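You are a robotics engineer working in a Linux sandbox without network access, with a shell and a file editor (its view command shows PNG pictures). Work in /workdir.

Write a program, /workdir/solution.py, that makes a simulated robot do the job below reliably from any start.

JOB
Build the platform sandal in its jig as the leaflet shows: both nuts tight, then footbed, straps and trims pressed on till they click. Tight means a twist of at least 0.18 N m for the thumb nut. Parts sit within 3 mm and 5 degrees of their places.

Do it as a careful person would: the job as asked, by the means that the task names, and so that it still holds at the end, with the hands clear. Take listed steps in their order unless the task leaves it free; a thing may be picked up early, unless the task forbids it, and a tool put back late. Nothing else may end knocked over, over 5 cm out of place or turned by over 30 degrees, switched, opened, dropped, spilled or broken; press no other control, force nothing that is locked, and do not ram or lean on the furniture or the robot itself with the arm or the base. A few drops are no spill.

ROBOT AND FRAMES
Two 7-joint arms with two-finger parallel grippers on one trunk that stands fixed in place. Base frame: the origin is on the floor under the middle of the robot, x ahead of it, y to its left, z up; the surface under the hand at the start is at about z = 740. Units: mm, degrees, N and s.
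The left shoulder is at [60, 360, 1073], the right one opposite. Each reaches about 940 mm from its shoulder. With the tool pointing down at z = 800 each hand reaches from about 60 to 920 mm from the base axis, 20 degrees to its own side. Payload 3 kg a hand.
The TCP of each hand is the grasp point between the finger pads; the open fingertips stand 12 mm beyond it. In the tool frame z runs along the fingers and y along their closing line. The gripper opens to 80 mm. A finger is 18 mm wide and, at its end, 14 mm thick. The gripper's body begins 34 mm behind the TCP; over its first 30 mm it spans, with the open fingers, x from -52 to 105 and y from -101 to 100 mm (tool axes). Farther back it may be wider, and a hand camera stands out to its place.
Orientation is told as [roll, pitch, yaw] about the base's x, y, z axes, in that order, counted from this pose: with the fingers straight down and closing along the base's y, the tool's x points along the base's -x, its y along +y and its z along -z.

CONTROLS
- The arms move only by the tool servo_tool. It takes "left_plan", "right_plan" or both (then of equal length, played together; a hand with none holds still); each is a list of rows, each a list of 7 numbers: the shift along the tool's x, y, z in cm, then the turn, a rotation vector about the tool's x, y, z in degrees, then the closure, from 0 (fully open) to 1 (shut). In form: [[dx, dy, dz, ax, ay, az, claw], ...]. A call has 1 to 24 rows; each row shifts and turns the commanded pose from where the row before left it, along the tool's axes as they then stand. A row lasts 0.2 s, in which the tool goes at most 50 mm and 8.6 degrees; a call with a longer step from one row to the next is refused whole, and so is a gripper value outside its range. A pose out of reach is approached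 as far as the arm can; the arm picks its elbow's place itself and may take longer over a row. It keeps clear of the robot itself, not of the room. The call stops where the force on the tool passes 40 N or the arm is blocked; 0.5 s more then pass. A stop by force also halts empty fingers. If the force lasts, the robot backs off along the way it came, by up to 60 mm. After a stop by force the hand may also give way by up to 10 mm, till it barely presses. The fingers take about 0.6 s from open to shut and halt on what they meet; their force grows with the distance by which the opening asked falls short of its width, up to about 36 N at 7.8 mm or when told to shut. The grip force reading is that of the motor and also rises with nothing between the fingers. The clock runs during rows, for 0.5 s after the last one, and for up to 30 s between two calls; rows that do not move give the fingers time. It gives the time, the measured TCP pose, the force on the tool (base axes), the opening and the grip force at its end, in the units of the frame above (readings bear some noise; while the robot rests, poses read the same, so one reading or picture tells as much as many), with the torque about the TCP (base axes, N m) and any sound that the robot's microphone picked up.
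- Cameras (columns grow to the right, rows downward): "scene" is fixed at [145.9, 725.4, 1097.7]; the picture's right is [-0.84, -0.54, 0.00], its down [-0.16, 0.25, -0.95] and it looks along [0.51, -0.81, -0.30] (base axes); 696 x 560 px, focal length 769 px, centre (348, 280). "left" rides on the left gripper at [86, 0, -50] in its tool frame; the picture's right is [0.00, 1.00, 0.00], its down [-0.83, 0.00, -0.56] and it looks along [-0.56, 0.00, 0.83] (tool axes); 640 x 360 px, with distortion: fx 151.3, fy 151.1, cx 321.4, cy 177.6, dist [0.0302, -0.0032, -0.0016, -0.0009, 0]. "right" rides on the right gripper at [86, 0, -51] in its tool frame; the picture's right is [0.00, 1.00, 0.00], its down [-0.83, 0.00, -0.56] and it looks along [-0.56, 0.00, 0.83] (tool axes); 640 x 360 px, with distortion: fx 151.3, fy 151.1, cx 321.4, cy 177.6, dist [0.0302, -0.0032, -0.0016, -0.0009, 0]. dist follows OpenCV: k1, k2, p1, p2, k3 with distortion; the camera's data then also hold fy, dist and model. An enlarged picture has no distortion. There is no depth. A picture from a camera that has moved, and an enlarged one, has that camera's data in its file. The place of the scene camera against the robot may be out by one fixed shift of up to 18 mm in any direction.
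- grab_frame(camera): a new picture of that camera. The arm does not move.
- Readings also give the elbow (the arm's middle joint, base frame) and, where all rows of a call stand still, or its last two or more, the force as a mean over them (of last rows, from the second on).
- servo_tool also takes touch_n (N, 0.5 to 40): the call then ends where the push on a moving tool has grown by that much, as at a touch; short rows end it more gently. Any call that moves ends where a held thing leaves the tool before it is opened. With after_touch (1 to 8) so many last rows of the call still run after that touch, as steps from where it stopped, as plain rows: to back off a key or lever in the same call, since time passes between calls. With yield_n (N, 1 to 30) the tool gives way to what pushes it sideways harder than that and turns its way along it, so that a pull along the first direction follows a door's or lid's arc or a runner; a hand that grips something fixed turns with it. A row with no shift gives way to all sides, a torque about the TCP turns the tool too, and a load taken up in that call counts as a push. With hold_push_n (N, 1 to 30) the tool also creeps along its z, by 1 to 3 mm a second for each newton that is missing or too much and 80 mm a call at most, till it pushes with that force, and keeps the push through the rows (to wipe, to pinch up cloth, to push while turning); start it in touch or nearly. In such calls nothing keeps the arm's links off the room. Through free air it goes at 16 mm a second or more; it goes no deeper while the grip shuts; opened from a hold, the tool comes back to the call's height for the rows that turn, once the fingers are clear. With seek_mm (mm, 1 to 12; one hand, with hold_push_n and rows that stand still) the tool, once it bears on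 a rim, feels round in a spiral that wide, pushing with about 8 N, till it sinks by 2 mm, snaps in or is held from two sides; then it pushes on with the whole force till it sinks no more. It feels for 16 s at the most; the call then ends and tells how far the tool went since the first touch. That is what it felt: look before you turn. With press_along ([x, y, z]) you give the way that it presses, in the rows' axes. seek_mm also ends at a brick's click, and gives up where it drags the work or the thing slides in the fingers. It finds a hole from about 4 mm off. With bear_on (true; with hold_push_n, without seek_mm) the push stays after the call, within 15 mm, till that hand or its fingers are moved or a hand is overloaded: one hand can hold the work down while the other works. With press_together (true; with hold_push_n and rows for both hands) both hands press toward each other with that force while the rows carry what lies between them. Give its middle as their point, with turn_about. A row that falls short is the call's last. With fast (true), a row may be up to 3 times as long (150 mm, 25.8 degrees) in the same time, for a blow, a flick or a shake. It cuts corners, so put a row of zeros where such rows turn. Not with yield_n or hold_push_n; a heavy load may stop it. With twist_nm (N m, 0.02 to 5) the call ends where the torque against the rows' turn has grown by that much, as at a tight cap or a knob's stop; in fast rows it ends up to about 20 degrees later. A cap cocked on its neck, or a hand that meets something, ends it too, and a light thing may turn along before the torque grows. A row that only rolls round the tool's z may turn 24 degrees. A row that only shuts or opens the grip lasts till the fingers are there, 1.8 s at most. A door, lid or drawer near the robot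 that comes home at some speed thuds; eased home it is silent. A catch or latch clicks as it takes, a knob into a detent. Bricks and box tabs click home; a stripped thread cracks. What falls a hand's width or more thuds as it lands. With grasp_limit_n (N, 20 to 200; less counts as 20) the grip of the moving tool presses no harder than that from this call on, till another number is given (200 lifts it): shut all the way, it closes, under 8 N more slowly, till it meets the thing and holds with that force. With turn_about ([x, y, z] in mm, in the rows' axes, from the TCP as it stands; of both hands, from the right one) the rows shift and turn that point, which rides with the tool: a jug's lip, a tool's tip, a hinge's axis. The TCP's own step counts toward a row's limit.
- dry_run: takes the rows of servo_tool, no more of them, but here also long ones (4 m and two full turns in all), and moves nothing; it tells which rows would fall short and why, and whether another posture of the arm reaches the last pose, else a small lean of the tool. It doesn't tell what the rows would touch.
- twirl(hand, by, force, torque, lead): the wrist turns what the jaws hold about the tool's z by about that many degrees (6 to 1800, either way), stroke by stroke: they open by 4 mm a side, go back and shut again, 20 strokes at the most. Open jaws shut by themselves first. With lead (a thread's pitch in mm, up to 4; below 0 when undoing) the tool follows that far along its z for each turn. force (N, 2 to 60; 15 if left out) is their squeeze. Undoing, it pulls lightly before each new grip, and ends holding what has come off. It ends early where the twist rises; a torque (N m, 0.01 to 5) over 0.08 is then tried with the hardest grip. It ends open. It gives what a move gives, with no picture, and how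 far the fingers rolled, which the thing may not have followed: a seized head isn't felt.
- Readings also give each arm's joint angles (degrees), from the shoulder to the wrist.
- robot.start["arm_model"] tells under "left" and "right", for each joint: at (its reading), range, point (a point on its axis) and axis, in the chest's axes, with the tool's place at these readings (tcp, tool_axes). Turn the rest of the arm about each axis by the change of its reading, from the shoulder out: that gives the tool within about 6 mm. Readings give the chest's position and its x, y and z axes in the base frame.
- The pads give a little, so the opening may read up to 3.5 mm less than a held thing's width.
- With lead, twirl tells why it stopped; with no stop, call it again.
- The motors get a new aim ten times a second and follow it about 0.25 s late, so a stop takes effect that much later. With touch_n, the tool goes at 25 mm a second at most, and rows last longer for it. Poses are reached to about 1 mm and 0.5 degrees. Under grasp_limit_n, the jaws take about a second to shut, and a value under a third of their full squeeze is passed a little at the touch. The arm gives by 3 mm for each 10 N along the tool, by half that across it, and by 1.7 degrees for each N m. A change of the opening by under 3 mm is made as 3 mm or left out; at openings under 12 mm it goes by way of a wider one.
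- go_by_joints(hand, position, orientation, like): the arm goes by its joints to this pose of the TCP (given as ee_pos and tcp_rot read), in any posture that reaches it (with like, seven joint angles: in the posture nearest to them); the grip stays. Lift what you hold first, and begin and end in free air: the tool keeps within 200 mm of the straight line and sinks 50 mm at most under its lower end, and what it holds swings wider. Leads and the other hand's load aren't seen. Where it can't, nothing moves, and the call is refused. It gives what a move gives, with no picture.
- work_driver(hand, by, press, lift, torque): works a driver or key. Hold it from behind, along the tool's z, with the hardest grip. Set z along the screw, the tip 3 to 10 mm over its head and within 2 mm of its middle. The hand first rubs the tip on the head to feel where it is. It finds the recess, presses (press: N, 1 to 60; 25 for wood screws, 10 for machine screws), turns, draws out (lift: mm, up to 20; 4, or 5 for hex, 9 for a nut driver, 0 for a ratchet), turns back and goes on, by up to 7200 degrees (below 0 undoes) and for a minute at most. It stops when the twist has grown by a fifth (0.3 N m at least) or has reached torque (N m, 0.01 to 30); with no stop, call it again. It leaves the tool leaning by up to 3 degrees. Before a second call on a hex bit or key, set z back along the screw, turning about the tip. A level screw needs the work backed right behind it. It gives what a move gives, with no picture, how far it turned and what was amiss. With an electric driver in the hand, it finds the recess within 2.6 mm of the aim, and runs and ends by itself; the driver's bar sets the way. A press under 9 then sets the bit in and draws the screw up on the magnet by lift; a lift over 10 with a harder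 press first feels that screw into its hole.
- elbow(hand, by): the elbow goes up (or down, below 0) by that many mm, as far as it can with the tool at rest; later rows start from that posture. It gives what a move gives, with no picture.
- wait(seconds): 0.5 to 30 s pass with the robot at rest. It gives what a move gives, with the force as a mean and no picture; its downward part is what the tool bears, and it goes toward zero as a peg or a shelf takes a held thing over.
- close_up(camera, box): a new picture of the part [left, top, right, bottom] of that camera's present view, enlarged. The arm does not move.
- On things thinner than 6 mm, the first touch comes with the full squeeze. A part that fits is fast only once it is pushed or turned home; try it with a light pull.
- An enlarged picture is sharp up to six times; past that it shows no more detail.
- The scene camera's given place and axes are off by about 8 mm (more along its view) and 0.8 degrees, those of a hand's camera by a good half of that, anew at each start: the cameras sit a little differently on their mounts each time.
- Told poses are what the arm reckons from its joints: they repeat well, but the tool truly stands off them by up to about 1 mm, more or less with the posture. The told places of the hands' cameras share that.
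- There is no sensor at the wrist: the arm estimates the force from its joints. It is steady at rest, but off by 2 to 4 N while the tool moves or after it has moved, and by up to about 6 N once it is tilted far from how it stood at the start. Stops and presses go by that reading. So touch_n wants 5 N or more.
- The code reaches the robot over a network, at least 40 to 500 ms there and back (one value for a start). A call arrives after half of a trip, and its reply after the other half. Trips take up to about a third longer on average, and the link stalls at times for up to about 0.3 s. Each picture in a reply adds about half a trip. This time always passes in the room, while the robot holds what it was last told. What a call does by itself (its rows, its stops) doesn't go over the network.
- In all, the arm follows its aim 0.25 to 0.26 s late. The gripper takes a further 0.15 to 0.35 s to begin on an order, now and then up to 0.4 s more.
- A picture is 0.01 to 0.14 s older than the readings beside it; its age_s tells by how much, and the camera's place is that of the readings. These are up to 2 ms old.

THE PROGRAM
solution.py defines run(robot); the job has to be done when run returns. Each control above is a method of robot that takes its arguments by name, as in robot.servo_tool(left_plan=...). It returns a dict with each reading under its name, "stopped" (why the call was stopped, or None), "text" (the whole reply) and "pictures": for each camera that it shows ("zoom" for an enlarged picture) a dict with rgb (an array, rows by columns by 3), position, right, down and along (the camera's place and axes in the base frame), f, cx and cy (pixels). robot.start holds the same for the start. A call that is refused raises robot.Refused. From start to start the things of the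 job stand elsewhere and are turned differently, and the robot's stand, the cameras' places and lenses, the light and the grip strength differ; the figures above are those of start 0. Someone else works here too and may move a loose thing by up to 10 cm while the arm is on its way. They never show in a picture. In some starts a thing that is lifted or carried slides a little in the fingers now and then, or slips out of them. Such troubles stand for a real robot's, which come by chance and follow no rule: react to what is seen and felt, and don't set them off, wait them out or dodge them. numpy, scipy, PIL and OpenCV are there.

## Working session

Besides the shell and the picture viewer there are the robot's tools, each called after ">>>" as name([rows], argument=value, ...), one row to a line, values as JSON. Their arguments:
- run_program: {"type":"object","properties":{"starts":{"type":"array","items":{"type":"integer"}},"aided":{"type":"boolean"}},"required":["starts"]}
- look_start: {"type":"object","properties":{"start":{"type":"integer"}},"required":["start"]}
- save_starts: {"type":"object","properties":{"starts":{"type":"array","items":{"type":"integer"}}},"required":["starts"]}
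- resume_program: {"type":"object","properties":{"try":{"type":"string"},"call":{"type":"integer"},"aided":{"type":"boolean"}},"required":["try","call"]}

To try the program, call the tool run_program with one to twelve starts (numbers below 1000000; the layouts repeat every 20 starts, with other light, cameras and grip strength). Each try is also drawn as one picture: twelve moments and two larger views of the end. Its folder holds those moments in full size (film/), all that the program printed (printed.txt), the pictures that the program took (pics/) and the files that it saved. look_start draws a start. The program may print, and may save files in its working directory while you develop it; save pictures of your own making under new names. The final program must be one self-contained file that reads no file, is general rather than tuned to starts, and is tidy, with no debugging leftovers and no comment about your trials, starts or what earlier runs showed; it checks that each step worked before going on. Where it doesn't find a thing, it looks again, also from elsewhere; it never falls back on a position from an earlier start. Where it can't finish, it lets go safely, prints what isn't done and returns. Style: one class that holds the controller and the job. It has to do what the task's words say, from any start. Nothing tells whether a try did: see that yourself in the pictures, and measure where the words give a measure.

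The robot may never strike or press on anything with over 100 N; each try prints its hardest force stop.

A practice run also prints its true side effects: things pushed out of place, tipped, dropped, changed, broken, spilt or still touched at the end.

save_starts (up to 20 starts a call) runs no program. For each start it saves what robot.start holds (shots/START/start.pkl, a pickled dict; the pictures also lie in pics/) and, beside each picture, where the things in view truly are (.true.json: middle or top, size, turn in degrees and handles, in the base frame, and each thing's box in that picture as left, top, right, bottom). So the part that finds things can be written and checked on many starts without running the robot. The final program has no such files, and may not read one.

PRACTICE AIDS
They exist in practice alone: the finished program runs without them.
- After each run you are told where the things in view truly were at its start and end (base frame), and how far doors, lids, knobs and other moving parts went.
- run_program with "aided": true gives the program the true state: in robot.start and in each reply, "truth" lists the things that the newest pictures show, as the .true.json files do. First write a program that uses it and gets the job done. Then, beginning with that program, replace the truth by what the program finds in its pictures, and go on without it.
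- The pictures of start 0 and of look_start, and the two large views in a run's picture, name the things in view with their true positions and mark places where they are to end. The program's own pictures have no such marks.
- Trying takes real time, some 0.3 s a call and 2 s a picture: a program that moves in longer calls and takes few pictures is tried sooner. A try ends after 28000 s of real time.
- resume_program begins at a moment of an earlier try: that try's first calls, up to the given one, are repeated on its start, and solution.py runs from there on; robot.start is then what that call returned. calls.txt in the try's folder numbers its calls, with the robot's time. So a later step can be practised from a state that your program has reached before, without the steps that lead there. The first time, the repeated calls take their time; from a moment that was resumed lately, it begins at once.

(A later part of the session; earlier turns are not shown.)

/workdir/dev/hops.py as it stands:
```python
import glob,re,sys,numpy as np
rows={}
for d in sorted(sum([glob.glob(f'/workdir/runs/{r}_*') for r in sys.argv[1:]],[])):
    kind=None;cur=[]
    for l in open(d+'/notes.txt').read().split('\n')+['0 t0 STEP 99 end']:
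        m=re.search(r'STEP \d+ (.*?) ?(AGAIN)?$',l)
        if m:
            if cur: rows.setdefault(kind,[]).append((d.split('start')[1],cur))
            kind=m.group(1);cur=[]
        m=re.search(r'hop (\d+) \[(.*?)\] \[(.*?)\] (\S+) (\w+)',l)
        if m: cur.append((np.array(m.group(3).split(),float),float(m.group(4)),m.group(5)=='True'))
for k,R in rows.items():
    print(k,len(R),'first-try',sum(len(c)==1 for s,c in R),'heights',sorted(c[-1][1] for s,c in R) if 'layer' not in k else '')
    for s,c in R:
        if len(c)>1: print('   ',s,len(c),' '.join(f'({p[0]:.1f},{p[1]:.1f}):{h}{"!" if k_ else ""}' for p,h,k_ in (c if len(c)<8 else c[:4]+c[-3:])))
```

>>> run_program(starts=[117,119,121,123,126,128,129,130,132,133,134,136], aided=true)

```text
start 117: the program ran to its end; ended at 1349 s after 580 calls; force stops 0; side effects: none; picture: runs/034_start117/film.png
truly, at the start (base frame, mm): platform layer middle [755.0, 210.0, 756.0], turned 0.0 degrees; platform layer middle [755.0, -260.0, 756.0], turned 0.0 degrees; platform layer middle [755.0, -370.0, 756.0], turned 0.0 degrees; platform layer middle [755.0, 100.0, 756.0], turned 0.0 degrees; platform layer middle [696.0, 341.0, 756.0], turned 177.0 degrees; thumb nut middle [754.0, 27.0, 755.0], turned 51.0 degrees; thumb nut middle [771.0, -187.0, 755.0], turned -175.0 degrees; sandal footbed middle [755.0, -480.0, 758.0], turned 0.0 degrees; toe strap middle [847.0, -38.0, 763.0], turned 134.0 degrees; instep strap middle [834.0, -135.0, 763.0], turned 150.0 degrees; daisy trim middle [774.0, -42.0, 758.0], turned -100.0 degrees; strap button middle [777.0, -137.0, 757.0], turned -179.0 degrees; sandal outsole middle [680.0, -80.0, 789.0], turned -90.0 degrees; sandal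 project board middle [755.0, -80.0, 748.0], turned -90.0 degrees
truly, at the end (base frame, mm): platform layer middle [680.0, -80.0, 788.0], turned -91.0 degrees; platform layer middle [681.0, -79.0, 776.0], turned -91.0 degrees; platform layer middle [680.0, -80.0, 764.0], turned -91.0 degrees; platform layer middle [681.0, -80.0, 800.0], turned -91.0 degrees; platform layer middle [681.0, -80.0, 812.0], turned -91.0 degrees; thumb nut middle [681.0, 2.0, 823.0], turned 119.0 degrees; thumb nut middle [680.0, -102.0, 823.0], turned 14.0 degrees; sandal footbed middle [680.0, -80.0, 827.0], turned -90.0 degrees; toe strap middle [680.0, -140.0, 854.0], turned -90.0 degrees; instep strap middle [680.0, -50.0, 867.0], turned 90.0 degrees; daisy trim middle [680.0, -140.0, 886.0], turned 134.0 degrees; strap button middle [680.0, -50.0, 911.0], turned 14.0 degrees; napkin middle [740.0, 511.0, 756.0], its own corners [[876.0, 510.0, 741.0], [777.0, 470.0, 742.0], [650.0, 572.0, 741.0], [756.0, 633.0, 741.0]], 31% lying open; blue t-shirt middle [780.0, -695.0, 776.0], its own corners (two of the hem, then the upper outer ends) [[775.0, -616.0, 745.0], [783.0, -688.0, 745.0], [681.0, -744.0, 745.0], [856.0, -640.0, 745.0]], the middle of its top edge [757.0, -779.0, 749.0], 20% lying open; laundry tub middle [770.0, -692.0, 785.0], turned 0.0 degrees
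The sandal is built.
calls 580 clock 1348.7 real 1960 cpu 78

start 119: the program ran to its end; ended at 1259 s after 597 calls; force stops 0; side effects: none; picture: runs/034_start119/film.png
truly, at the start (base frame, mm): platform layer middle [655.0, 160.0, 756.0], turned 0.0 degrees; platform layer middle [655.0, -310.0, 756.0], turned 0.0 degrees; platform layer middle [655.0, -420.0, 756.0], turned 0.0 degrees; platform layer middle [655.0, 50.0, 756.0], turned 0.0 degrees; platform layer middle [655.0, 270.0, 756.0], turned 0.0 degrees; thumb nut middle [690.0, -40.0, 755.0], turned 90.0 degrees; thumb nut middle [690.0, -220.0, 755.0], turned 90.0 degrees; sandal footbed middle [622.0, -557.0, 758.0], turned 1.0 degrees; toe strap middle [770.0, -28.0, 763.0], turned 96.0 degrees; instep strap middle [755.0, -90.0, 763.0], turned -59.0 degrees; daisy trim middle [690.0, -102.0, 758.0], turned 90.0 degrees; strap button middle [651.0, -172.0, 757.0], turned 12.0 degrees; sandal outsole middle [580.0, -130.0, 789.0], turned -90.0 degrees; sandal project board middle [655.0, -130.0, 748.0], turned -90.0 degrees; napkin middle [640.0, 461.0, 756.0], its own corners [[776.0, 460.0, 741.0], [677.0, 420.0, 742.0], [550.0, 522.0, 741.0], [656.0, 583.0, 741.0]], 31% lying open
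truly, at the end (base frame, mm): platform layer middle [581.0, -130.0, 788.0], turned -91.0 degrees; platform layer middle [581.0, -130.0, 800.0], turned -91.0 degrees; platform layer middle [580.0, -131.0, 764.0], turned -91.0 degrees; platform layer middle [581.0, -130.0, 776.0], turned -90.0 degrees; platform layer middle [581.0, -130.0, 812.0], turned -91.0 degrees; thumb nut middle [581.0, -48.0, 823.0], turned -20.0 degrees; thumb nut middle [580.0, -152.0, 823.0], turned -49.0 degrees; sandal footbed middle [580.0, -130.0, 827.0], turned -90.0 degrees; toe strap middle [580.0, -190.0, 854.0], turned -90.0 degrees; instep strap middle [580.0, -100.0, 867.0], turned 90.0 degrees; daisy trim middle [580.0, -190.0, 886.0], turned 0.0 degrees; strap button middle [580.0, -100.0, 911.0], turned -157.0 degrees; napkin middle [640.0, 461.0, 756.0], its own corners [[776.0, 460.0, 741.0], [677.0, 420.0, 742.0], [550.0, 522.0, 741.0], [656.0, 583.0, 741.0]], 31% lying open; blue t-shirt middle [680.0, -745.0, 776.0], its own corners (two of the hem, then the upper outer ends) [[675.0, -666.0, 745.0], [683.0, -738.0, 745.0], [581.0, -794.0, 745.0], [756.0, -690.0, 745.0]], the middle of its top edge [657.0, -829.0, 749.0], 20% lying open; laundry tub middle [670.0, -742.0, 785.0], turned 0.0 degrees
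Step 2: the yellow layer is not where it was.
The sandal is built.
calls 597 clock 1258.9 real 1885 cpu 127

start 121: the program ran to its end; ended at 1125 s after 548 calls; force stops 0; side effects: none; picture: runs/034_start121/film.png
truly, at the start (base frame, mm): platform layer middle [655.0, 210.0, 756.0], turned 0.0 degrees; platform layer middle [655.0, -260.0, 756.0], turned 0.0 degrees; platform layer middle [655.0, -370.0, 756.0], turned 0.0 degrees; platform layer middle [655.0, 100.0, 756.0], turned 0.0 degrees; platform layer middle [682.0, 325.0, 756.0], turned 179.0 degrees; thumb nut middle [690.0, 10.0, 755.0], turned 90.0 degrees; thumb nut middle [690.0, -170.0, 755.0], turned 90.0 degrees; sandal footbed middle [655.0, -480.0, 758.0], turned 0.0 degrees; toe strap middle [776.0, -42.0, 763.0], turned -50.0 degrees; instep strap middle [763.0, -111.0, 763.0], turned -108.0 degrees; daisy trim middle [690.0, -52.0, 758.0], turned 90.0 degrees; strap button middle [668.0, -104.0, 757.0], turned 0.0 degrees; sandal outsole middle [580.0, -80.0, 789.0], turned -90.0 degrees; sandal project board middle [655.0, -80.0, 748.0], turned -90.0 degrees; napkin middle [640.0, 511.0, 756.0], its own corners [[776.0, 510.0, 741.0], [677.0, 470.0, 742.0], [550.0, 572.0, 741.0], [656.0, 633.0, 741.0]], 31% lying open; sandal leaflet middle [933.0, -142.0, 873.0], turned -91.0 degrees
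truly, at the end (base frame, mm): platform layer middle [580.0, -80.0, 788.0], turned -90.0 degrees; platform layer middle [580.0, -80.0, 776.0], turned -91.0 degrees; platform layer middle [580.0, -80.0, 764.0], turned -90.0 degrees; platform layer middle [581.0, -81.0, 800.0], turned -90.0 degrees; platform layer middle [580.0, -81.0, 812.0], turned -90.0 degrees; thumb nut middle [581.0, 2.0, 823.0], turned 86.0 degrees; thumb nut middle [580.0, -102.0, 823.0], turned -71.0 degrees; sandal footbed middle [580.0, -80.0, 827.0], turned -90.0 degrees; toe strap middle [580.0, -140.0, 854.0], turned -90.0 degrees; instep strap middle [580.0, -50.0, 867.0], turned 89.0 degrees; daisy trim middle [580.0, -140.0, 886.0], turned 0.0 degrees; strap button middle [580.0, -50.0, 911.0], turned 0.0 degrees; napkin middle [640.0, 511.0, 756.0], its own corners [[776.0, 510.0, 741.0], [677.0, 470.0, 742.0], [550.0, 572.0, 741.0], [656.0, 633.0, 741.0]], 31% lying open; blue t-shirt middle [680.0, -695.0, 776.0], its own corners (two of the hem, then the upper outer ends) [[675.0, -616.0, 745.0], [683.0, -688.0, 745.0], [581.0, -744.0, 745.0], [756.0, -640.0, 745.0]], the middle of its top edge [657.0, -779.0, 749.0], 20% lying open; laundry tub middle [670.0, -692.0, 785.0], turned 0.0 degrees
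The sandal is built.
calls 548 clock 1125.2 real 1636 cpu 82

start 123: the program ran to its end; ended at 1189 s after 543 calls; force stops 0; side effects: none; picture: runs/034_start123/film.png
truly, at the start (base frame, mm): platform layer middle [655.0, 260.0, 756.0], turned 0.0 degrees; platform layer middle [655.0, -210.0, 756.0], turned 0.0 degrees; platform layer middle [655.0, -320.0, 756.0], turned 0.0 degrees; platform layer middle [655.0, 150.0, 756.0], turned 0.0 degrees; platform layer middle [655.0, 370.0, 756.0], turned 0.0 degrees; thumb nut middle [655.0, 56.0, 755.0], turned 175.0 degrees; thumb nut middle [690.0, -120.0, 755.0], turned 90.0 degrees; sandal footbed middle [655.0, -430.0, 758.0], turned 0.0 degrees; toe strap middle [756.0, 13.0, 763.0], turned 162.0 degrees; instep strap middle [763.0, -88.0, 791.0], turned 0.0 degrees; daisy trim middle [690.0, -2.0, 758.0], turned 90.0 degrees; strap button middle [648.0, -113.0, 757.0], turned -85.0 degrees; sandal outsole middle [580.0, -30.0, 789.0], turned -90.0 degrees; sandal project board middle [655.0, -30.0, 748.0], turned -90.0 degrees; napkin middle [640.0, 561.0, 756.0], its own corners [[776.0, 560.0, 741.0], [677.0, 520.0, 742.0], [550.0, 622.0, 741.0], [656.0, 683.0, 741.0]], 31% lying open; sandal leaflet middle [925.0, -65.0, 873.0], turned -88.0 degrees
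truly, at the end (base frame, mm): platform layer middle [581.0, -31.0, 788.0], turned -90.0 degrees; platform layer middle [581.0, -31.0, 776.0], turned -90.0 degrees; platform layer middle [580.0, -31.0, 764.0], turned -91.0 degrees; platform layer middle [581.0, -31.0, 800.0], turned -90.0 degrees; platform layer middle [581.0, -31.0, 812.0], turned -91.0 degrees; thumb nut middle [581.0, 51.0, 823.0], turned -91.0 degrees; thumb nut middle [580.0, -53.0, 823.0], turned -70.0 degrees; sandal footbed middle [580.0, -31.0, 827.0], turned -90.0 degrees; toe strap middle [580.0, -91.0, 854.0], turned -90.0 degrees; instep strap middle [580.0, -1.0, 867.0], turned 90.0 degrees; daisy trim middle [580.0, -91.0, 886.0], turned 90.0 degrees; strap button middle [580.0, -1.0, 911.0], turned 101.0 degrees; napkin middle [640.0, 561.0, 756.0], its own corners [[776.0, 560.0, 741.0], [677.0, 520.0, 742.0], [550.0, 622.0, 741.0], [656.0, 683.0, 741.0]], 31% lying open; blue t-shirt middle [680.0, -645.0, 776.0], its own corners (two of the hem, then the upper outer ends) [[675.0, -566.0, 745.0], [683.0, -638.0, 745.0], [581.0, -694.0, 745.0], [756.0, -590.0, 745.0]], the middle of its top edge [657.0, -729.0, 749.0], 20% lying open; laundry tub middle [670.0, -642.0, 785.0], turned 0.0 degrees
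The sandal is built.
calls 543 clock 1189.0 real 1680 cpu 101

start 126: the program ran to its end; ended at 1688 s after 757 calls; force stops 0; side effects: none; picture: runs/034_start126/film.png
truly, at the start (base frame, mm): platform layer middle [655.0, 160.0, 756.0], turned 0.0 degrees; platform layer middle [655.0, -310.0, 756.0], turned 0.0 degrees; platform layer middle [655.0, -420.0, 756.0], turned 0.0 degrees; platform layer middle [655.0, 50.0, 756.0], turned 0.0 degrees; platform layer middle [716.0, 308.0, 756.0], turned -173.0 degrees; thumb nut middle [661.0, -46.0, 755.0], turned -21.0 degrees; thumb nut middle [676.0, -215.0, 755.0], turned 150.0 degrees; sandal footbed middle [655.0, -530.0, 758.0], turned 0.0 degrees; toe strap middle [763.0, -72.0, 778.0], turned 0.0 degrees; instep strap middle [796.0, -212.0, 763.0], turned -5.0 degrees; daisy trim middle [690.0, -102.0, 758.0], turned 90.0 degrees; strap button middle [690.0, -158.0, 757.0], turned 90.0 degrees; sandal outsole middle [580.0, -130.0, 789.0], turned -90.0 degrees; sandal project board middle [655.0, -130.0, 748.0], turned -90.0 degrees; napkin middle [640.0, 461.0, 756.0], its own corners [[776.0, 460.0, 741.0], [677.0, 420.0, 742.0], [550.0, 522.0, 741.0], [656.0, 583.0, 741.0]], 31% lying open
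truly, at the end (base frame, mm): platform layer middle [581.0, -131.0, 788.0], turned -90.0 degrees; platform layer middle [581.0, -130.0, 776.0], turned -91.0 degrees; platform layer middle [580.0, -130.0, 764.0], turned -90.0 degrees; platform layer middle [581.0, -130.0, 800.0], turned -90.0 degrees; platform layer middle [581.0, -131.0, 812.0], turned -90.0 degrees; thumb nut middle [580.0, -152.0, 823.0], turned -141.0 degrees; thumb nut middle [581.0, -48.0, 823.0], turned 67.0 degrees; sandal footbed middle [580.0, -130.0, 827.0], turned -90.0 degrees; toe strap middle [580.0, -190.0, 854.0], turned 90.0 degrees; instep strap middle [581.0, -100.0, 867.0], turned 89.0 degrees; daisy trim middle [580.0, -190.0, 886.0], turned 0.0 degrees; strap button middle [581.0, -100.0, 911.0], turned 13.0 degrees; napkin middle [640.0, 461.0, 756.0], its own corners [[776.0, 460.0, 741.0], [677.0, 420.0, 742.0], [550.0, 522.0, 741.0], [656.0, 583.0, 741.0]], 31% lying open; blue t-shirt middle [680.0, -745.0, 776.0], its own corners (two of the hem, then the upper outer ends) [[675.0, -666.0, 745.0], [683.0, -738.0, 745.0], [581.0, -794.0, 745.0], [756.0, -690.0, 745.0]], the middle of its top edge [657.0, -829.0, 749.0], 20% lying open; laundry tub middle [670.0, -742.0, 785.0], turned 0.0 degrees
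Step 4: the nut has slipped out of the fingers.
Step 5: the blue layer has slipped out of the fingers.
Step 6: the nut is not where it was.
The sandal is built.
calls 757 clock 1687.3 real 2062 cpu 133

start 128: the program ran to its end; ended at 2175 s after 1255 calls; force stops 0; side effects: none; picture: runs/034_start128/film.png
truly, at the start (base frame, mm): platform layer middle [755.0, 260.0, 756.0], turned 0.0 degrees; platform layer middle [755.0, -210.0, 756.0], turned 0.0 degrees; platform layer middle [755.0, -320.0, 756.0], turned 0.0 degrees; platform layer middle [755.0, 150.0, 756.0], turned 0.0 degrees; platform layer middle [755.0, 370.0, 756.0], turned 0.0 degrees; thumb nut middle [790.0, 60.0, 755.0], turned 90.0 degrees; thumb nut middle [753.0, -118.0, 755.0], turned -77.0 degrees; sandal footbed middle [811.0, -421.0, 758.0], turned -3.0 degrees; toe strap middle [863.0, 28.0, 778.0], turned 0.0 degrees; instep strap middle [852.0, -107.0, 763.0], turned -77.0 degrees; daisy trim middle [775.0, -8.0, 758.0], turned 35.0 degrees; strap button middle [796.0, -77.0, 757.0], turned 100.0 degrees; sandal outsole middle [680.0, -30.0, 789.0], turned -90.0 degrees; sandal project board middle [755.0, -30.0, 748.0], turned -90.0 degrees
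truly, at the end (base frame, mm): platform layer middle [680.0, -30.0, 788.0], turned -90.0 degrees; platform layer middle [680.0, -30.0, 776.0], turned -90.0 degrees; platform layer middle [680.0, -30.0, 764.0], turned -91.0 degrees; platform layer middle [680.0, -31.0, 800.0], turned -90.0 degrees; platform layer middle [680.0, -30.0, 812.0], turned -90.0 degrees; thumb nut middle [680.0, -52.0, 823.0], turned -141.0 degrees; thumb nut middle [801.0, -163.0, 762.0], turned 27.0 degrees; sandal footbed middle [811.0, -421.0, 758.0], turned -3.0 degrees; toe strap middle [511.0, 79.0, 768.0], turned 120.0 degrees; instep strap middle [511.0, -140.0, 753.0], turned 119.0 degrees; daisy trim middle [793.0, 76.0, 758.0], turned 33.0 degrees; strap button middle [796.0, -77.0, 757.0], turned 100.0 degrees; napkin middle [740.0, 561.0, 756.0], its own corners [[876.0, 560.0, 741.0], [777.0, 520.0, 742.0], [650.0, 622.0, 741.0], [756.0, 683.0, 741.0]], 31% lying open; blue t-shirt middle [780.0, -645.0, 776.0], its own corners (two of the hem, then the upper outer ends) [[775.0, -566.0, 745.0], [783.0, -638.0, 745.0], [681.0, -694.0, 745.0], [856.0, -590.0, 745.0]], the middle of its top edge [757.0, -729.0, 749.0], 20% lying open; laundry tub middle [770.0, -642.0, 785.0], turned 0.0 degrees
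Step 4: the nut has slipped out of the fingers.
Step 4: the daisy is not where it was.
Step 7: no nut was found.
Step 7: no nut was found.
Step 7: no nut was found.
Step 7: no nut was found.
Not fitted: nut, footbed, toe strap, instep strap, daisy, button.
calls 1255 clock 2175.4 real 2332 cpu 301

start 129: the program ran to its end; ended at 1217 s after 573 calls; force stops 1, the hardest at 40 N; side effects: none; picture: runs/034_start129/film.png
truly, at the start (base frame, mm): platform layer middle [655.0, 160.0, 756.0], turned 0.0 degrees; platform layer middle [655.0, -310.0, 756.0], turned 0.0 degrees; platform layer middle [695.0, -423.0, 756.0], turned 178.0 degrees; platform layer middle [655.0, 50.0, 756.0], turned 0.0 degrees; platform layer middle [592.0, 307.0, 756.0], turned 167.0 degrees; thumb nut middle [653.0, -50.0, 755.0], turned 30.0 degrees; thumb nut middle [660.0, -228.0, 755.0], turned 59.0 degrees; sandal footbed middle [655.0, -530.0, 758.0], turned 0.0 degrees; toe strap middle [763.0, -72.0, 778.0], turned 0.0 degrees; instep strap middle [803.0, -168.0, 761.0], turned -22.0 degrees; daisy trim middle [673.0, -110.0, 758.0], turned -4.0 degrees; strap button middle [690.0, -158.0, 757.0], turned 90.0 degrees; sandal outsole middle [580.0, -130.0, 789.0], turned -90.0 degrees; sandal project board middle [655.0, -130.0, 748.0], turned -90.0 degrees
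truly, at the end (base frame, mm): platform layer middle [580.0, -130.0, 764.0], turned -90.0 degrees; platform layer middle [580.0, -130.0, 776.0], turned -90.0 degrees; platform layer middle [580.0, -130.0, 788.0], turned -90.0 degrees; platform layer middle [580.0, -131.0, 800.0], turned -91.0 degrees; platform layer middle [579.0, -131.0, 812.0], turned -91.0 degrees; thumb nut middle [580.0, -152.0, 823.0], turned 102.0 degrees; thumb nut middle [580.0, -48.0, 823.0], turned 155.0 degrees; sandal footbed middle [580.0, -130.0, 827.0], turned -91.0 degrees; toe strap middle [579.0, -190.0, 854.0], turned 89.0 degrees; instep strap middle [580.0, -100.0, 867.0], turned 89.0 degrees; daisy trim middle [579.0, -190.0, 886.0], turned 89.0 degrees; strap button middle [580.0, -100.0, 911.0], turned 0.0 degrees; napkin middle [640.0, 461.0, 756.0], its own corners [[776.0, 460.0, 741.0], [677.0, 420.0, 742.0], [550.0, 522.0, 741.0], [656.0, 583.0, 741.0]], 31% lying open; blue t-shirt middle [680.0, -745.0, 776.0], its own corners (two of the hem, then the upper outer ends) [[675.0, -666.0, 745.0], [683.0, -738.0, 745.0], [581.0, -794.0, 745.0], [756.0, -690.0, 745.0]], the middle of its top edge [657.0, -829.0, 749.0], 20% lying open; laundry tub middle [670.0, -742.0, 785.0], turned 0.0 degrees
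The sandal is built.
calls 573 clock 1217.1 real 1886 cpu 102

start 130: the program ran to its end; ended at 1181 s after 607 calls; force stops 0; side effects: none; picture: runs/034_start130/film.png
truly, at the start (base frame, mm): platform layer middle [655.0, 260.0, 756.0], turned 0.0 degrees; platform layer middle [655.0, -210.0, 756.0], turned 0.0 degrees; platform layer middle [655.0, -320.0, 756.0], turned 0.0 degrees; platform layer middle [655.0, 150.0, 756.0], turned 0.0 degrees; platform layer middle [655.0, 370.0, 756.0], turned 0.0 degrees; thumb nut middle [697.0, 66.0, 755.0], turned 99.0 degrees; thumb nut middle [676.0, -117.0, 755.0], turned 0.0 degrees; sandal footbed middle [655.0, -430.0, 758.0], turned 0.0 degrees; toe strap middle [763.0, 28.0, 778.0], turned 0.0 degrees; instep strap middle [782.0, -74.0, 763.0], turned -7.0 degrees; daisy trim middle [690.0, -2.0, 758.0], turned 90.0 degrees; strap button middle [690.0, -58.0, 757.0], turned 90.0 degrees; sandal outsole middle [580.0, -30.0, 789.0], turned -90.0 degrees; sandal project board middle [655.0, -30.0, 748.0], turned -90.0 degrees; sandal leaflet middle [925.0, -48.0, 873.0], turned -90.0 degrees; napkin middle [641.0, 561.0, 756.0], its own corners [[777.0, 559.0, 741.0], [677.0, 519.0, 742.0], [551.0, 622.0, 741.0], [657.0, 683.0, 741.0]], 31% lying open
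truly, at the end (base frame, mm): platform layer middle [580.0, -29.0, 764.0], turned -90.0 degrees; platform layer middle [580.0, -30.0, 800.0], turned -91.0 degrees; platform layer middle [580.0, -29.0, 788.0], turned -91.0 degrees; platform layer middle [580.0, -29.0, 776.0], turned -90.0 degrees; platform layer middle [579.0, -29.0, 812.0], turned -91.0 degrees; thumb nut middle [580.0, 52.0, 823.0], turned -21.0 degrees; thumb nut middle [580.0, -52.0, 823.0], turned -161.0 degrees; sandal footbed middle [580.0, -30.0, 827.0], turned -91.0 degrees; toe strap middle [579.0, -90.0, 854.0], turned -91.0 degrees; instep strap middle [580.0, 0.0, 867.0], turned 89.0 degrees; daisy trim middle [579.0, -90.0, 886.0], turned 90.0 degrees; strap button middle [580.0, 0.0, 911.0], turned -1.0 degrees; napkin middle [641.0, 561.0, 756.0], its own corners [[777.0, 559.0, 741.0], [677.0, 519.0, 742.0], [551.0, 622.0, 741.0], [657.0, 683.0, 741.0]], 31% lying open; blue t-shirt middle [679.0, -645.0, 776.0], its own corners (two of the hem, then the upper outer ends) [[675.0, -566.0, 745.0], [683.0, -638.0, 745.0], [581.0, -694.0, 745.0], [756.0, -590.0, 745.0]], the middle of its top edge [656.0, -729.0, 749.0], 20% lying open; laundry tub middle [670.0, -642.0, 785.0], turned 0.0 degrees
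Step 1: the blue layer has slid too far in the fingers.
The sandal is built.
calls 607 clock 1181.4 real 1729 cpu 72

start 132: the program ran to its end; ended at 1321 s after 571 calls; force stops 0; side effects: none; picture: runs/034_start132/film.png
truly, at the start (base frame, mm): platform layer middle [655.0, 210.0, 756.0], turned 0.0 degrees; platform layer middle [655.0, -260.0, 756.0], turned 0.0 degrees; platform layer middle [655.0, -370.0, 756.0], turned 0.0 degrees; platform layer middle [655.0, 100.0, 756.0], turned 0.0 degrees; platform layer middle [705.0, 333.0, 756.0], turned -3.0 degrees; thumb nut middle [652.0, 11.0, 755.0], turned 30.0 degrees; thumb nut middle [666.0, -162.0, 755.0], turned -94.0 degrees; sandal footbed middle [655.0, -480.0, 758.0], turned 0.0 degrees; toe strap middle [767.0, 26.0, 763.0], turned 110.0 degrees; instep strap middle [737.0, -125.0, 763.0], turned -110.0 degrees; daisy trim middle [690.0, -52.0, 758.0], turned 90.0 degrees; strap button middle [648.0, -105.0, 757.0], turned -76.0 degrees; sandal outsole middle [580.0, -80.0, 789.0], turned -90.0 degrees; sandal project board middle [655.0, -80.0, 748.0], turned -90.0 degrees; napkin middle [640.0, 511.0, 756.0], its own corners [[776.0, 510.0, 741.0], [677.0, 470.0, 742.0], [550.0, 572.0, 741.0], [656.0, 633.0, 741.0]], 31% lying open; sandal leaflet middle [928.0, -69.0, 873.0], turned -89.0 degrees
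truly, at the end (base frame, mm): platform layer middle [581.0, -80.0, 788.0], turned -90.0 degrees; platform layer middle [581.0, -80.0, 776.0], turned -90.0 degrees; platform layer middle [580.0, -80.0, 764.0], turned -91.0 degrees; platform layer middle [581.0, -80.0, 800.0], turned -90.0 degrees; platform layer middle [581.0, -80.0, 812.0], turned -90.0 degrees; thumb nut middle [580.0, -102.0, 823.0], turned -28.0 degrees; thumb nut middle [581.0, 2.0, 823.0], turned -20.0 degrees; sandal footbed middle [580.0, -80.0, 827.0], turned -90.0 degrees; toe strap middle [580.0, -140.0, 854.0], turned -90.0 degrees; instep strap middle [581.0, -50.0, 867.0], turned 90.0 degrees; daisy trim middle [580.0, -140.0, 886.0], turned 0.0 degrees; strap button middle [581.0, -50.0, 911.0], turned 41.0 degrees; napkin middle [640.0, 511.0, 756.0], its own corners [[776.0, 510.0, 741.0], [677.0, 470.0, 742.0], [550.0, 572.0, 741.0], [656.0, 633.0, 741.0]], 31% lying open; blue t-shirt middle [680.0, -695.0, 776.0], its own corners (two of the hem, then the upper outer ends) [[675.0, -616.0, 745.0], [683.0, -688.0, 745.0], [581.0, -744.0, 745.0], [756.0, -640.0, 745.0]], the middle of its top edge [657.0, -779.0, 749.0], 20% lying open; laundry tub middle [670.0, -692.0, 785.0], turned 0.0 degrees
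The sandal is built.
calls 571 clock 1320.8 real 1923 cpu 109

start 133: the program ran to its end; ended at 1291 s after 645 calls; force stops 1, the hardest at 40 N; side effects: none; picture: runs/034_start133/film.png
truly, at the start (base frame, mm): platform layer middle [655.0, 260.0, 756.0], turned 0.0 degrees; platform layer middle [655.0, -210.0, 756.0], turned 0.0 degrees; platform layer middle [655.0, -320.0, 756.0], turned 0.0 degrees; platform layer middle [655.0, 150.0, 756.0], turned 0.0 degrees; platform layer middle [675.0, 387.0, 756.0], turned -171.0 degrees; thumb nut middle [661.0, 69.0, 755.0], turned -66.0 degrees; thumb nut middle [676.0, -139.0, 755.0], turned 109.0 degrees; sandal footbed middle [615.0, -423.0, 758.0], turned 179.0 degrees; toe strap middle [791.0, 23.0, 763.0], turned 6.0 degrees; instep strap middle [755.0, -117.0, 763.0], turned 23.0 degrees; daisy trim middle [690.0, -2.0, 758.0], turned 90.0 degrees; strap button middle [660.0, -68.0, 757.0], turned -179.0 degrees; sandal outsole middle [580.0, -30.0, 789.0], turned -90.0 degrees; sandal project board middle [655.0, -30.0, 748.0], turned -90.0 degrees; napkin middle [641.0, 561.0, 756.0], its own corners [[777.0, 559.0, 741.0], [677.0, 519.0, 742.0], [551.0, 622.0, 741.0], [657.0, 683.0, 741.0]], 31% lying open
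truly, at the end (base frame, mm): platform layer middle [580.0, -31.0, 788.0], turned -90.0 degrees; platform layer middle [580.0, -31.0, 776.0], turned -90.0 degrees; platform layer middle [580.0, -31.0, 764.0], turned -90.0 degrees; platform layer middle [580.0, -31.0, 800.0], turned -90.0 degrees; platform layer middle [580.0, -32.0, 812.0], turned -90.0 degrees; thumb nut middle [580.0, 51.0, 823.0], turned 179.0 degrees; thumb nut middle [580.0, -53.0, 823.0], turned -50.0 degrees; sandal footbed middle [580.0, -31.0, 827.0], turned -90.0 degrees; toe strap middle [580.0, -91.0, 854.0], turned -90.0 degrees; instep strap middle [580.0, -1.0, 867.0], turned 90.0 degrees; daisy trim middle [580.0, -91.0, 886.0], turned 90.0 degrees; strap button middle [580.0, -1.0, 911.0], turned -147.0 degrees; napkin middle [641.0, 561.0, 756.0], its own corners [[777.0, 559.0, 741.0], [677.0, 519.0, 742.0], [551.0, 622.0, 741.0], [657.0, 683.0, 741.0]], 31% lying open; blue t-shirt middle [679.0, -645.0, 776.0], its own corners (two of the hem, then the upper outer ends) [[675.0, -566.0, 745.0], [683.0, -638.0, 745.0], [581.0, -694.0, 745.0], [756.0, -590.0, 745.0]], the middle of its top edge [656.0, -729.0, 749.0], 20% lying open; laundry tub middle [670.0, -642.0, 785.0], turned 0.0 degrees
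Step 9: the hand met something on its way to the toe strap.
The sandal is built.
calls 645 clock 1291.3 real 1913 cpu 111

start 134: the program ran to its end; ended at 1245 s after 625 calls; force stops 0; side effects: none; picture: runs/034_start134/film.png
truly, at the start (base frame, mm): platform layer middle [655.0, 210.0, 756.0], turned 0.0 degrees; platform layer middle [655.0, -260.0, 756.0], turned 0.0 degrees; platform layer middle [655.0, -370.0, 756.0], turned 0.0 degrees; platform layer middle [655.0, 100.0, 756.0], turned 0.0 degrees; platform layer middle [655.0, 320.0, 756.0], turned 0.0 degrees; thumb nut middle [667.0, 19.0, 755.0], turned -124.0 degrees; thumb nut middle [690.0, -170.0, 755.0], turned 90.0 degrees; sandal footbed middle [636.0, -484.0, 758.0], turned -175.0 degrees; toe strap middle [763.0, -22.0, 778.0], turned 0.0 degrees; instep strap middle [769.0, -117.0, 763.0], turned -40.0 degrees; daisy trim middle [663.0, -59.0, 758.0], turned -24.0 degrees; strap button middle [666.0, -128.0, 757.0], turned 7.0 degrees; sandal outsole middle [580.0, -80.0, 789.0], turned -90.0 degrees; sandal project board middle [655.0, -80.0, 748.0], turned -90.0 degrees; sandal leaflet middle [925.0, -80.0, 873.0], turned -90.0 degrees; napkin middle [640.0, 511.0, 756.0], its own corners [[776.0, 510.0, 741.0], [677.0, 470.0, 742.0], [550.0, 572.0, 741.0], [656.0, 633.0, 741.0]], 31% lying open
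truly, at the end (base frame, mm): platform layer middle [580.0, -80.0, 788.0], turned -91.0 degrees; platform layer middle [581.0, -79.0, 776.0], turned -90.0 degrees; platform layer middle [581.0, -80.0, 764.0], turned -90.0 degrees; platform layer middle [581.0, -80.0, 800.0], turned -91.0 degrees; platform layer middle [581.0, -79.0, 812.0], turned -90.0 degrees; thumb nut middle [580.0, -101.0, 823.0], turned 16.0 degrees; thumb nut middle [581.0, 3.0, 823.0], turned -20.0 degrees; sandal footbed middle [580.0, -79.0, 827.0], turned -90.0 degrees; toe strap middle [580.0, -139.0, 854.0], turned 90.0 degrees; instep strap middle [580.0, -49.0, 867.0], turned 90.0 degrees; daisy trim middle [580.0, -139.0, 886.0], turned -45.0 degrees; strap button middle [580.0, -49.0, 911.0], turned -85.0 degrees; napkin middle [640.0, 511.0, 756.0], its own corners [[776.0, 510.0, 741.0], [677.0, 470.0, 742.0], [550.0, 572.0, 741.0], [656.0, 633.0, 741.0]], 31% lying open; blue t-shirt middle [680.0, -695.0, 776.0], its own corners (two of the hem, then the upper outer ends) [[675.0, -616.0, 745.0], [683.0, -688.0, 745.0], [581.0, -744.0, 745.0], [756.0, -640.0, 745.0]], the middle of its top edge [657.0, -779.0, 749.0], 20% lying open; laundry tub middle [670.0, -692.0, 785.0], turned 0.0 degrees
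Step 8: the right arm did not get through (stopped in row 3 (right hand): the held thing left the tool; the commanded pose is now the measured one).
The sandal is built.
calls 625 clock 1244.9 real 1856 cpu 177

start 136: the program ran to its end; ended at 1260 s after 526 calls; force stops 0; side effects: none; picture: runs/034_start136/film.png
truly, at the start (base frame, mm): platform layer middle [655.0, 260.0, 756.0], turned 0.0 degrees; platform layer middle [655.0, -210.0, 756.0], turned 0.0 degrees; platform layer middle [655.0, -320.0, 756.0], turned 0.0 degrees; platform layer middle [655.0, 150.0, 756.0], turned 0.0 degrees; platform layer middle [655.0, 370.0, 756.0], turned 0.0 degrees; thumb nut middle [690.0, 60.0, 755.0], turned 90.0 degrees; thumb nut middle [699.0, -129.0, 755.0], turned 161.0 degrees; sandal footbed middle [655.0, -430.0, 758.0], turned 0.0 degrees; toe strap middle [777.0, 48.0, 763.0], turned -161.0 degrees; instep strap middle [763.0, -88.0, 791.0], turned 0.0 degrees; daisy trim middle [679.0, 8.0, 758.0], turned 178.0 degrees; strap button middle [694.0, -84.0, 757.0], turned -84.0 degrees; sandal outsole middle [580.0, -30.0, 789.0], turned -90.0 degrees; sandal project board middle [655.0, -30.0, 748.0], turned -90.0 degrees; sandal leaflet middle [925.0, -30.0, 873.0], turned -90.0 degrees; napkin middle [640.0, 561.0, 756.0], its own corners [[776.0, 560.0, 741.0], [677.0, 520.0, 742.0], [550.0, 622.0, 741.0], [656.0, 683.0, 741.0]], 31% lying open
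truly, at the end (base frame, mm): platform layer middle [581.0, -30.0, 788.0], turned -90.0 degrees; platform layer middle [581.0, -29.0, 776.0], turned -90.0 degrees; platform layer middle [580.0, -30.0, 764.0], turned -90.0 degrees; platform layer middle [581.0, -30.0, 800.0], turned -90.0 degrees; platform layer middle [580.0, -29.0, 812.0], turned -90.0 degrees; thumb nut middle [580.0, -51.0, 823.0], turned -142.0 degrees; thumb nut middle [581.0, 53.0, 823.0], turned 48.0 degrees; sandal footbed middle [580.0, -29.0, 827.0], turned -90.0 degrees; toe strap middle [580.0, -89.0, 854.0], turned -91.0 degrees; instep strap middle [581.0, 1.0, 867.0], turned 89.0 degrees; daisy trim middle [580.0, -89.0, 886.0], turned 180.0 degrees; strap button middle [581.0, 1.0, 911.0], turned -161.0 degrees; napkin middle [640.0, 561.0, 756.0], its own corners [[776.0, 560.0, 741.0], [677.0, 520.0, 742.0], [550.0, 622.0, 741.0], [656.0, 683.0, 741.0]], 31% lying open; blue t-shirt middle [680.0, -645.0, 776.0], its own corners (two of the hem, then the upper outer ends) [[675.0, -566.0, 745.0], [683.0, -638.0, 745.0], [581.0, -694.0, 745.0], [756.0, -590.0, 745.0]], the middle of its top edge [657.0, -729.0, 749.0], 20% lying open; laundry tub middle [670.0, -642.0, 785.0], turned 0.0 degrees
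The sandal is built.
calls 526 clock 1260.3 real 1741 cpu 65
```

```bash
cd /workdir/dev; grep -n -B8 -A4 "Slip(" ../runs/034_start128/notes.txt | cut -c1-260 | head -30; cat ../src/e_scan.py; python hops.py 034 | cut -c1-150 | grep -v "^    .* 2 ("
```

```text
42-202 t291   feel 6 True [0.  0.3 1.5] [-1.2, -0.1, 1.3] None
43-208 t307   inspect [0.86, 0.86, 0.92, 0.86, 0.86, 0.92] [0.8 0.1 0.1] [-0.  -0.  -0.8]
44-211 t310   inspect [0.69, 0.69, 0.73, 0.67, 0.67, 0.73] [-0.1  0.   0.1] [ 0.  -0.  -0.1]
45-212 t313   feel 10 False [ 0.4 -0.8  0.9] [-1.8, -0.9, 0.7] None
46-212 t313 take nut right w 26.0 [ 753. -118.  763.   -0.   -0.   -2.] cost 5.9
47-216 t317   load q0.95/0.95 [ 1.   0.1 -0.2] [-0. -0.  0.] gap 24.1
48-216 t317 set_down [ 664. -245.  763.    0.   -0.   75.]
49-217 t319    ! servo_tool  stopped in row 10 (right hand): the held thing left the tool; the commanded pose is now the measured one
50:217 t319 TROUBLE ['set_down', 'travel', 'move', 'check_hold'] Slip('the nut has slipped out of the fingers')
51-217 t319 STEP 3 yellow layer AGAIN
52-379 t567 survey [('but', 795, -78, 754, 0.93), ('dai', 774, -9, 755, 0.86), ('toe', 862, 27, 778, 0.91), ('nut', 754, -245, 754, 0.83), ('yel', 755, 150, 755, 0.89), ('foo', 811, -421, 757, 0.87), ('blu', 756, 370, 755, 0.83), ('ins', 852, -106, 762, 0.81)]
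53-386 t588   inspect [0.82, 0.83, 0.82, 0.83, 0.82, 0.82] [0.7 1.1 0. ] [-0.  -0.   0.5]
54-389 t591   inspect [0.12, 0.12, 0.13] [0. 0. 0.] [0. 0. 0.]

    # ---- Finding parts ----

    def overhead(self, views, spots, height):
        """The views as from above, at a height over the spots: log colours, not a number where unseen."""
        pictures = []
        for view in views:
            pixels = self.project(view, spots + height * UP)
            colours = np.log(self.sample(self.blurred(view, 0.8), pixels) + 12) - view.grey
            pictures.append(np.where(self.sample(view.free, pixels)[..., None] > 0, colours, np.nan))
        return np.array(pictures, np.float32)

    @staticmethod
    def scan(maps, spots, marks, layers, yaws):
        """Slides and turns a template's marks over the maps; gives the best scores with their poses."""
        cell = spots[1, 0, 0] - spots[0, 0, 0]
        pad = int(np.linalg.norm(marks, axis=1).max() / cell) + 2
        rows, columns = maps.shape[1:]
        maps = np.pad(maps.astype(np.float32), ((0, 0), (pad, pad), (pad, pad)))
        best, best_yaw = np.zeros((2, rows, columns))
        for yaw in yaws:
            score = np.zeros((rows, columns), np.float32)
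            offsets = np.round(marks @ turn([0, 0, yaw])[:2, :2].T / cell).astype(int) + pad
            for layer, (i, j) in zip(layers(yaw), offsets):
                score += maps[layer, i:i + rows, j:j + columns]
            best_yaw[score > best] = yaw
            best = np.maximum(best, score)
        return best / len(marks), best_yaw

    @staticmethod
    def peaks(score, yaws, spots, count):
        width = int(20 / (spots[1, 0, 0] - spots[0, 0, 0]))
        tops = np.argwhere((score == ndimage.maximum_filter(score, width)) & (score > 0.25))
        tops = sorted(map(tuple, tops), key=lambda top: -score[top])[:count]
        return [(score[top], frame(spots[top], [0, 0, yaws[top]])) for top in tops]

    def flat_guesses(self, views, kind, spots, count):
        """Likely poses of a flat part, by the edges along its outline and the colour in its middle."""
        model, cell = self.shapes[kind], spots[1, 0, 0] - spots[0, 0, 0]
        pictures = self.overhead(views, spots, model.face)
        slopes = [(np.roll(pictures, -1, axis) - np.roll(pictures, 1, axis)) for axis in (1, 2)]
        along = [np.linalg.norm(np.cos(a) * slopes[0] + np.sin(a) * slopes[1], axis=-1)
                 for a in np.radians(np.arange(0, 180, 22.5))]
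        maps = []
        for k in range(8):
            edge = np.maximum(along[k] - along[k - 4], 0)
            edge = np.nansum(edge / (edge + 0.15), axis=0) / np.maximum(np.isfinite(edge).sum(axis=0), 1)
            maps.append((edge + ndimage.maximum_filter(edge, 3)) / 2)
        line = spaced(np.vstack([model.outline, model.outline[:1]]), max(model.size / 16, 2))
        marks, across = (line[1:] + line[:-1]) / 2, heading(np.diff(line, axis=0).T) + 90
        score, yaws = self.scan(np.array(maps), spots, marks,
                                lambda yaw: np.round((across + yaw) / 22.5).astype(int) % 8,
                                np.arange(0, model.period, min(15, 150 * cell / model.size)))
        colour = np.ma.median(np.ma.masked_invalid(pictures), axis=0).filled(0)
        colour = cv2.GaussianBlur(colour, (0, 0), model.size / 6 / cell)
        return self.peaks(score * likeness(kind, colour), yaws, spots, count)

    def strap_guesses(self, views, kind, spots, count):
        """Likely poses of a strap, by what is red in all views at each of several heights."""
        model, step = self.shapes[kind], 8.0
        red = np.array([np.fmin.reduce(self.overhead(views, spots, z) @ RED) for z in np.arange(4, 90, step)])
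        red = np.clip((np.nan_to_num(red) - 0.3) / 0.3, 0, 1)
        maps = np.concatenate([(red + ndimage.maximum_filter(red, (1, 3, 3))) / 2, 1 - red])
        line, normal = model.line[::3], model.normal[::3]
        band = np.vstack([line + (w, 0, 0) for w in (-8, 0, 8)])
        beside = np.vstack([line + 9 * normal, line - 9 * normal, line[[0, -1]] - 15 * UP])
        guesses = []
        for tilt, period in STRAP_RESTS:
            rest = self.resting(kind, turn(tilt))
            marks = placed(rest, np.vstack([band, beside]))
            layers = np.clip(marks[:, 2] // step, 0, len(red) - 1).astype(int)
            layers[len(band):] += len(red)
            score, yaws = self.scan(maps, spots, marks[:, :2], lambda _: layers, np.arange(0, period, 8))
            guesses += [(top, pose @ rest) for top, pose in self.peaks(score, yaws, spots, count) if top > 0.5]
        return guesses

    def guesses(self, views, kind, x, y, count, level=None):
        """The best guesses at poses of such a part in the ranges x and y, on the ground or at the given level."""
        small = kind not in SOLES and kind not in STRAPS
        border = np.array([-1, 1]) * (np.abs(self.shapes[kind].box - self.shapes[kind].middle).max() + 15)
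        spots = grid(x + border, y + border, 1.25 if small else 2.5)
        spots = at_height(spots, level or self.ground(spots, 0 if small else 35))
        found = (self.strap_guesses if kind in STRAPS else self.flat_guesses)(views, kind, spots, count)
        middle, half = np.mean([x, y], axis=1), np.ptp([x, y], axis=1) / 2 + 15
        return [pose for _, pose in sorted(found, key=lambda guess: -guess[0])
                if all(abs(placed(pose, self.shapes[kind].middle)[:2] - middle) < half)]

    def resting(self, kind, rotation):
        """The pose in which a part, so turned, rests on the origin."""
        model = self.shapes[kind]
        return frame(-np.r_[(rotation @ model.middle)[:2], (model.cloud @ rotation[2]).min()], rotation)

    def middle(self, part):
        return placed(part.pose, self.shapes[part.kind].middle)

    def settle(self, views, kind, guess):
        """A loose part as the views show it near the guess: at rest, unless it clearly leans on something."""
        found = []
        for spread, reaches, doubt in (((4, 4, 0.4, 0.1, 0.1, 8), NEAR, 0), ((6, 6, 0.4, 0.1, 0.1, 10), FAR, 0.03),
                                       ((4, 4, 4, 20, 20, 10), FAR, 0.12)):
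            pose, quality = self.fit(views, kind, guess, spread, reaches=reaches)
            found.append(SimpleNamespace(kind=kind, pose=pose, quality=quality - doubt))
        return max(found, key=lambda part: part.quality)

    def in_sight(self, view, points):
        return self.sample(view.free, self.project(view, points)).mean()

    def sightings(self, hand, views, kinds, x, y):
        """Scans the views for parts of these kinds, and checks each small guess in a closer picture."""
        found, doubts = [], [[] for _ in views]
        for kind in dict.fromkeys(kinds):
            for guess in self.guesses(views, kind, x, y, kinds.count(kind) + 2):
                if kind in SOLES or kind in STRAPS:
                    found.append(self.settle(views, kind, guess))
                else:
                    cloud = self.cloud(kind, guess)
                    ranks = [apart(view.tool, guess)[0] - 500 * self.in_sight(view, cloud) for view in views]
                    doubts[np.argmin(ranks)].append((kind, guess))
        for view, guesses in reversed(list(zip(views, doubts))):
            closer = []
            for kind, guess in guesses:
                cloud = self.cloud(kind, guess)
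                close = next((close for close in closer if self.in_sight(close, cloud) == 1), None)
                if close is None:
                    if not closer:
                        self.travel(hand, view.tool)
                    close = self.shoot(hand, cloud, margin=35)
                    closer.append(close)
                found.append(self.settle([close], kind, guess))
        return found

    def look_round(self, hand, kinds):
        """Looks the hand's half of the board over; gives all that might be a part of these kinds."""
        outward = np.sign(self.board[1, 0]) * SIDES[hand]
        views = []
        for x, y in SURVEY_SPOTS[self.surveys % len(SURVEY_SPOTS)]:
            point = placed(self.board, (outward * x, y, 0))
            try:
                self.look_from(hand, point, 330, [(-178 * SIDES[hand], lean) for lean in (22, 30, 10, 38, 0, -10, 46)])
            except Trouble:
                continue
            views.append(self.shoot(hand, point + corners([(-190, -250, 0), (200, 250, 0)]), margin=0))
            self.blank(views[-1], self.sandal_solids())
        ends = placed(self.board, [(-40 * outward, BOARD_Y[0] - 220, 0), (520 * outward, BOARD_Y[1] + 50, 0)])
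        return self.sightings(hand, views, kinds, *np.sort(ends, axis=0).T[:2]) if views else []

    def look_over_sandal(self, hand, kinds):
        """Gives all that might be a part of these kinds that has dropped onto the sandal or leans against it."""
        soles = [step for step in STEPS[:self.done] if step.kind in SOLES]
        top = max((step.z + self.shapes[step.kind].face for step in soles), default=OUTSOLE)
        point, views, found = placed(self.sandal, (0, 0, top)), [], []
        for sway in (12, -12):
            self.look_from(hand, point, 290, [(-178 * SIDES[hand], lean, sway) for lean in (22, 30, 10, 38, 0)])
            views.append(self.shoot(hand, self.cloud("outsole", raised(self.sandal, top)), margin=75))
        x, y = point[:2, None] + [(-90, 90), (-170, 170)]
        for kind in dict.fromkeys(kinds):
            for height in (20, 45, STUD_TOP) if kind in SOLES else (top,):
                for guess in self.guesses(views[-1:], kind, x, y, 3, self.level() + height):
                    found.append(self.settle(views, kind, guess))
        fitted = [SimpleNamespace(kind=step.kind, pose=self.seat(step)) for step in STEPS[:self.done]]
        return [part for part in found if not any(self.same_spot(part, other) for other in fitted)]

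    def survey(self):
        """Finds the parts that are still to be fitted; while one is in doubt, looks again from elsewhere."""
        found = []
        for _ in SURVEY_SPOTS:
            for hand in SIDES:
                found += self.look_round(hand, [step.kind for step in STEPS[self.done:]])
            self.surveys += 1
            if doubtful := self.choose(found):
                found += self.look_over_sandal(list(SIDES)[self.surveys % 2], doubtful)
            if not self.choose(found):
                return

    def choose(self, found):
        """Takes the likeliest of the sightings for the loose parts; gives the kinds that are missing or in doubt."""
        missing, self.parts = [step.kind for step in STEPS[self.done:]], []
        for part in sorted(found, key=self.certainty, reverse=True):
            if (part.kind in missing and self.certainty(part) > 0
                    and not any(self.same_spot(part, other) for other in self.parts)):
                self.parts.append(part)
                missing.remove(part.kind)
        return missing + [part.kind for part in self.parts if self.certainty(part) < 0.1]

    @staticmethod
    def certainty(part):
        """By how much a sighting fits better than a mistaken one can."""
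        return part.quality - (0.52 if part.kind in STRAPS or part.kind in SOLES else 0.45)

    def same_spot(self, a, b):
        """Whether two sightings claim the same piece of the picture."""
        if (a.kind in SOLES) != (b.kind in SOLES) or (a.kind in STRAPS) != (b.kind in STRAPS):
            return False
        ours, theirs = (self.cloud(part.kind, part.pose)[::3] for part in (a, b))
        nearest = np.linalg.norm(ours[:, None] - theirs, axis=2).min(axis=1)
        return np.mean(nearest < 6) > 0.35

    def inspect(self, hand, part, doubt=20.0):
        """Brings a loose part's pose up to date from a close picture; it may be so many mm off."""
        view = self.shoot(hand, self.cloud(part.kind, part.pose), margin=doubt + 2)
        x, y = self.middle(part)[:2, None] + (-doubt, doubt)
        guesses = self.guesses([view], part.kind, x, y, 1)
        kept, *others = (self.settle([view], part.kind, guess) for guess in [part.pose, *guesses])
        seen = max([kept, *(other for other in others if other.quality > kept.quality + 0.07)], key=lambda p: p.quality)
        if self.certainty(seen) < 0:
            raise Trouble(f"the {part.kind} is not where it was")
        part.pose = seen.pose
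blue layer 36 first-try 34 heights 
yellow layer 24 first-try 24 heights 
nut 23 first-try 23 heights [7.6, 7.6, 7.7, 7.8, 7.8, 7.9, 8.0, 8.0, 8.0, 8.0, 8.0, 8.0, 8.0, 8.1, 8.1, 8.1, 8.1, 8.1, 8.2, 8.2, 8.2, 8.3, 8.7]
footbed 11 first-try 11 heights [0.5, 0.7, 0.7, 0.9, 1.0, 1.0, 1.0, 1.1, 1.2, 1.3, 1.5]
toe strap 11 first-try 10 heights [2.1, 2.4, 2.6, 2.6, 2.6, 2.7, 2.7, 2.8, 2.8, 3.2, 3.5]
instep strap 11 first-try 10 heights [2.8, 2.9, 2.9, 3.0, 3.2, 3.4, 3.4, 3.6, 3.7, 3.9, 4.0]
daisy 11 first-try 6 heights [0.4, 0.6, 0.6, 0.7, 0.8, 0.8, 0.9, 0.9, 0.9, 1.1, 3.1]
button 11 first-try 10 heights [-0.6, -0.3, -0.2, -0.2, -0.0, 0.2, 0.2, 0.3, 0.3, 1.1, 1.5]
```

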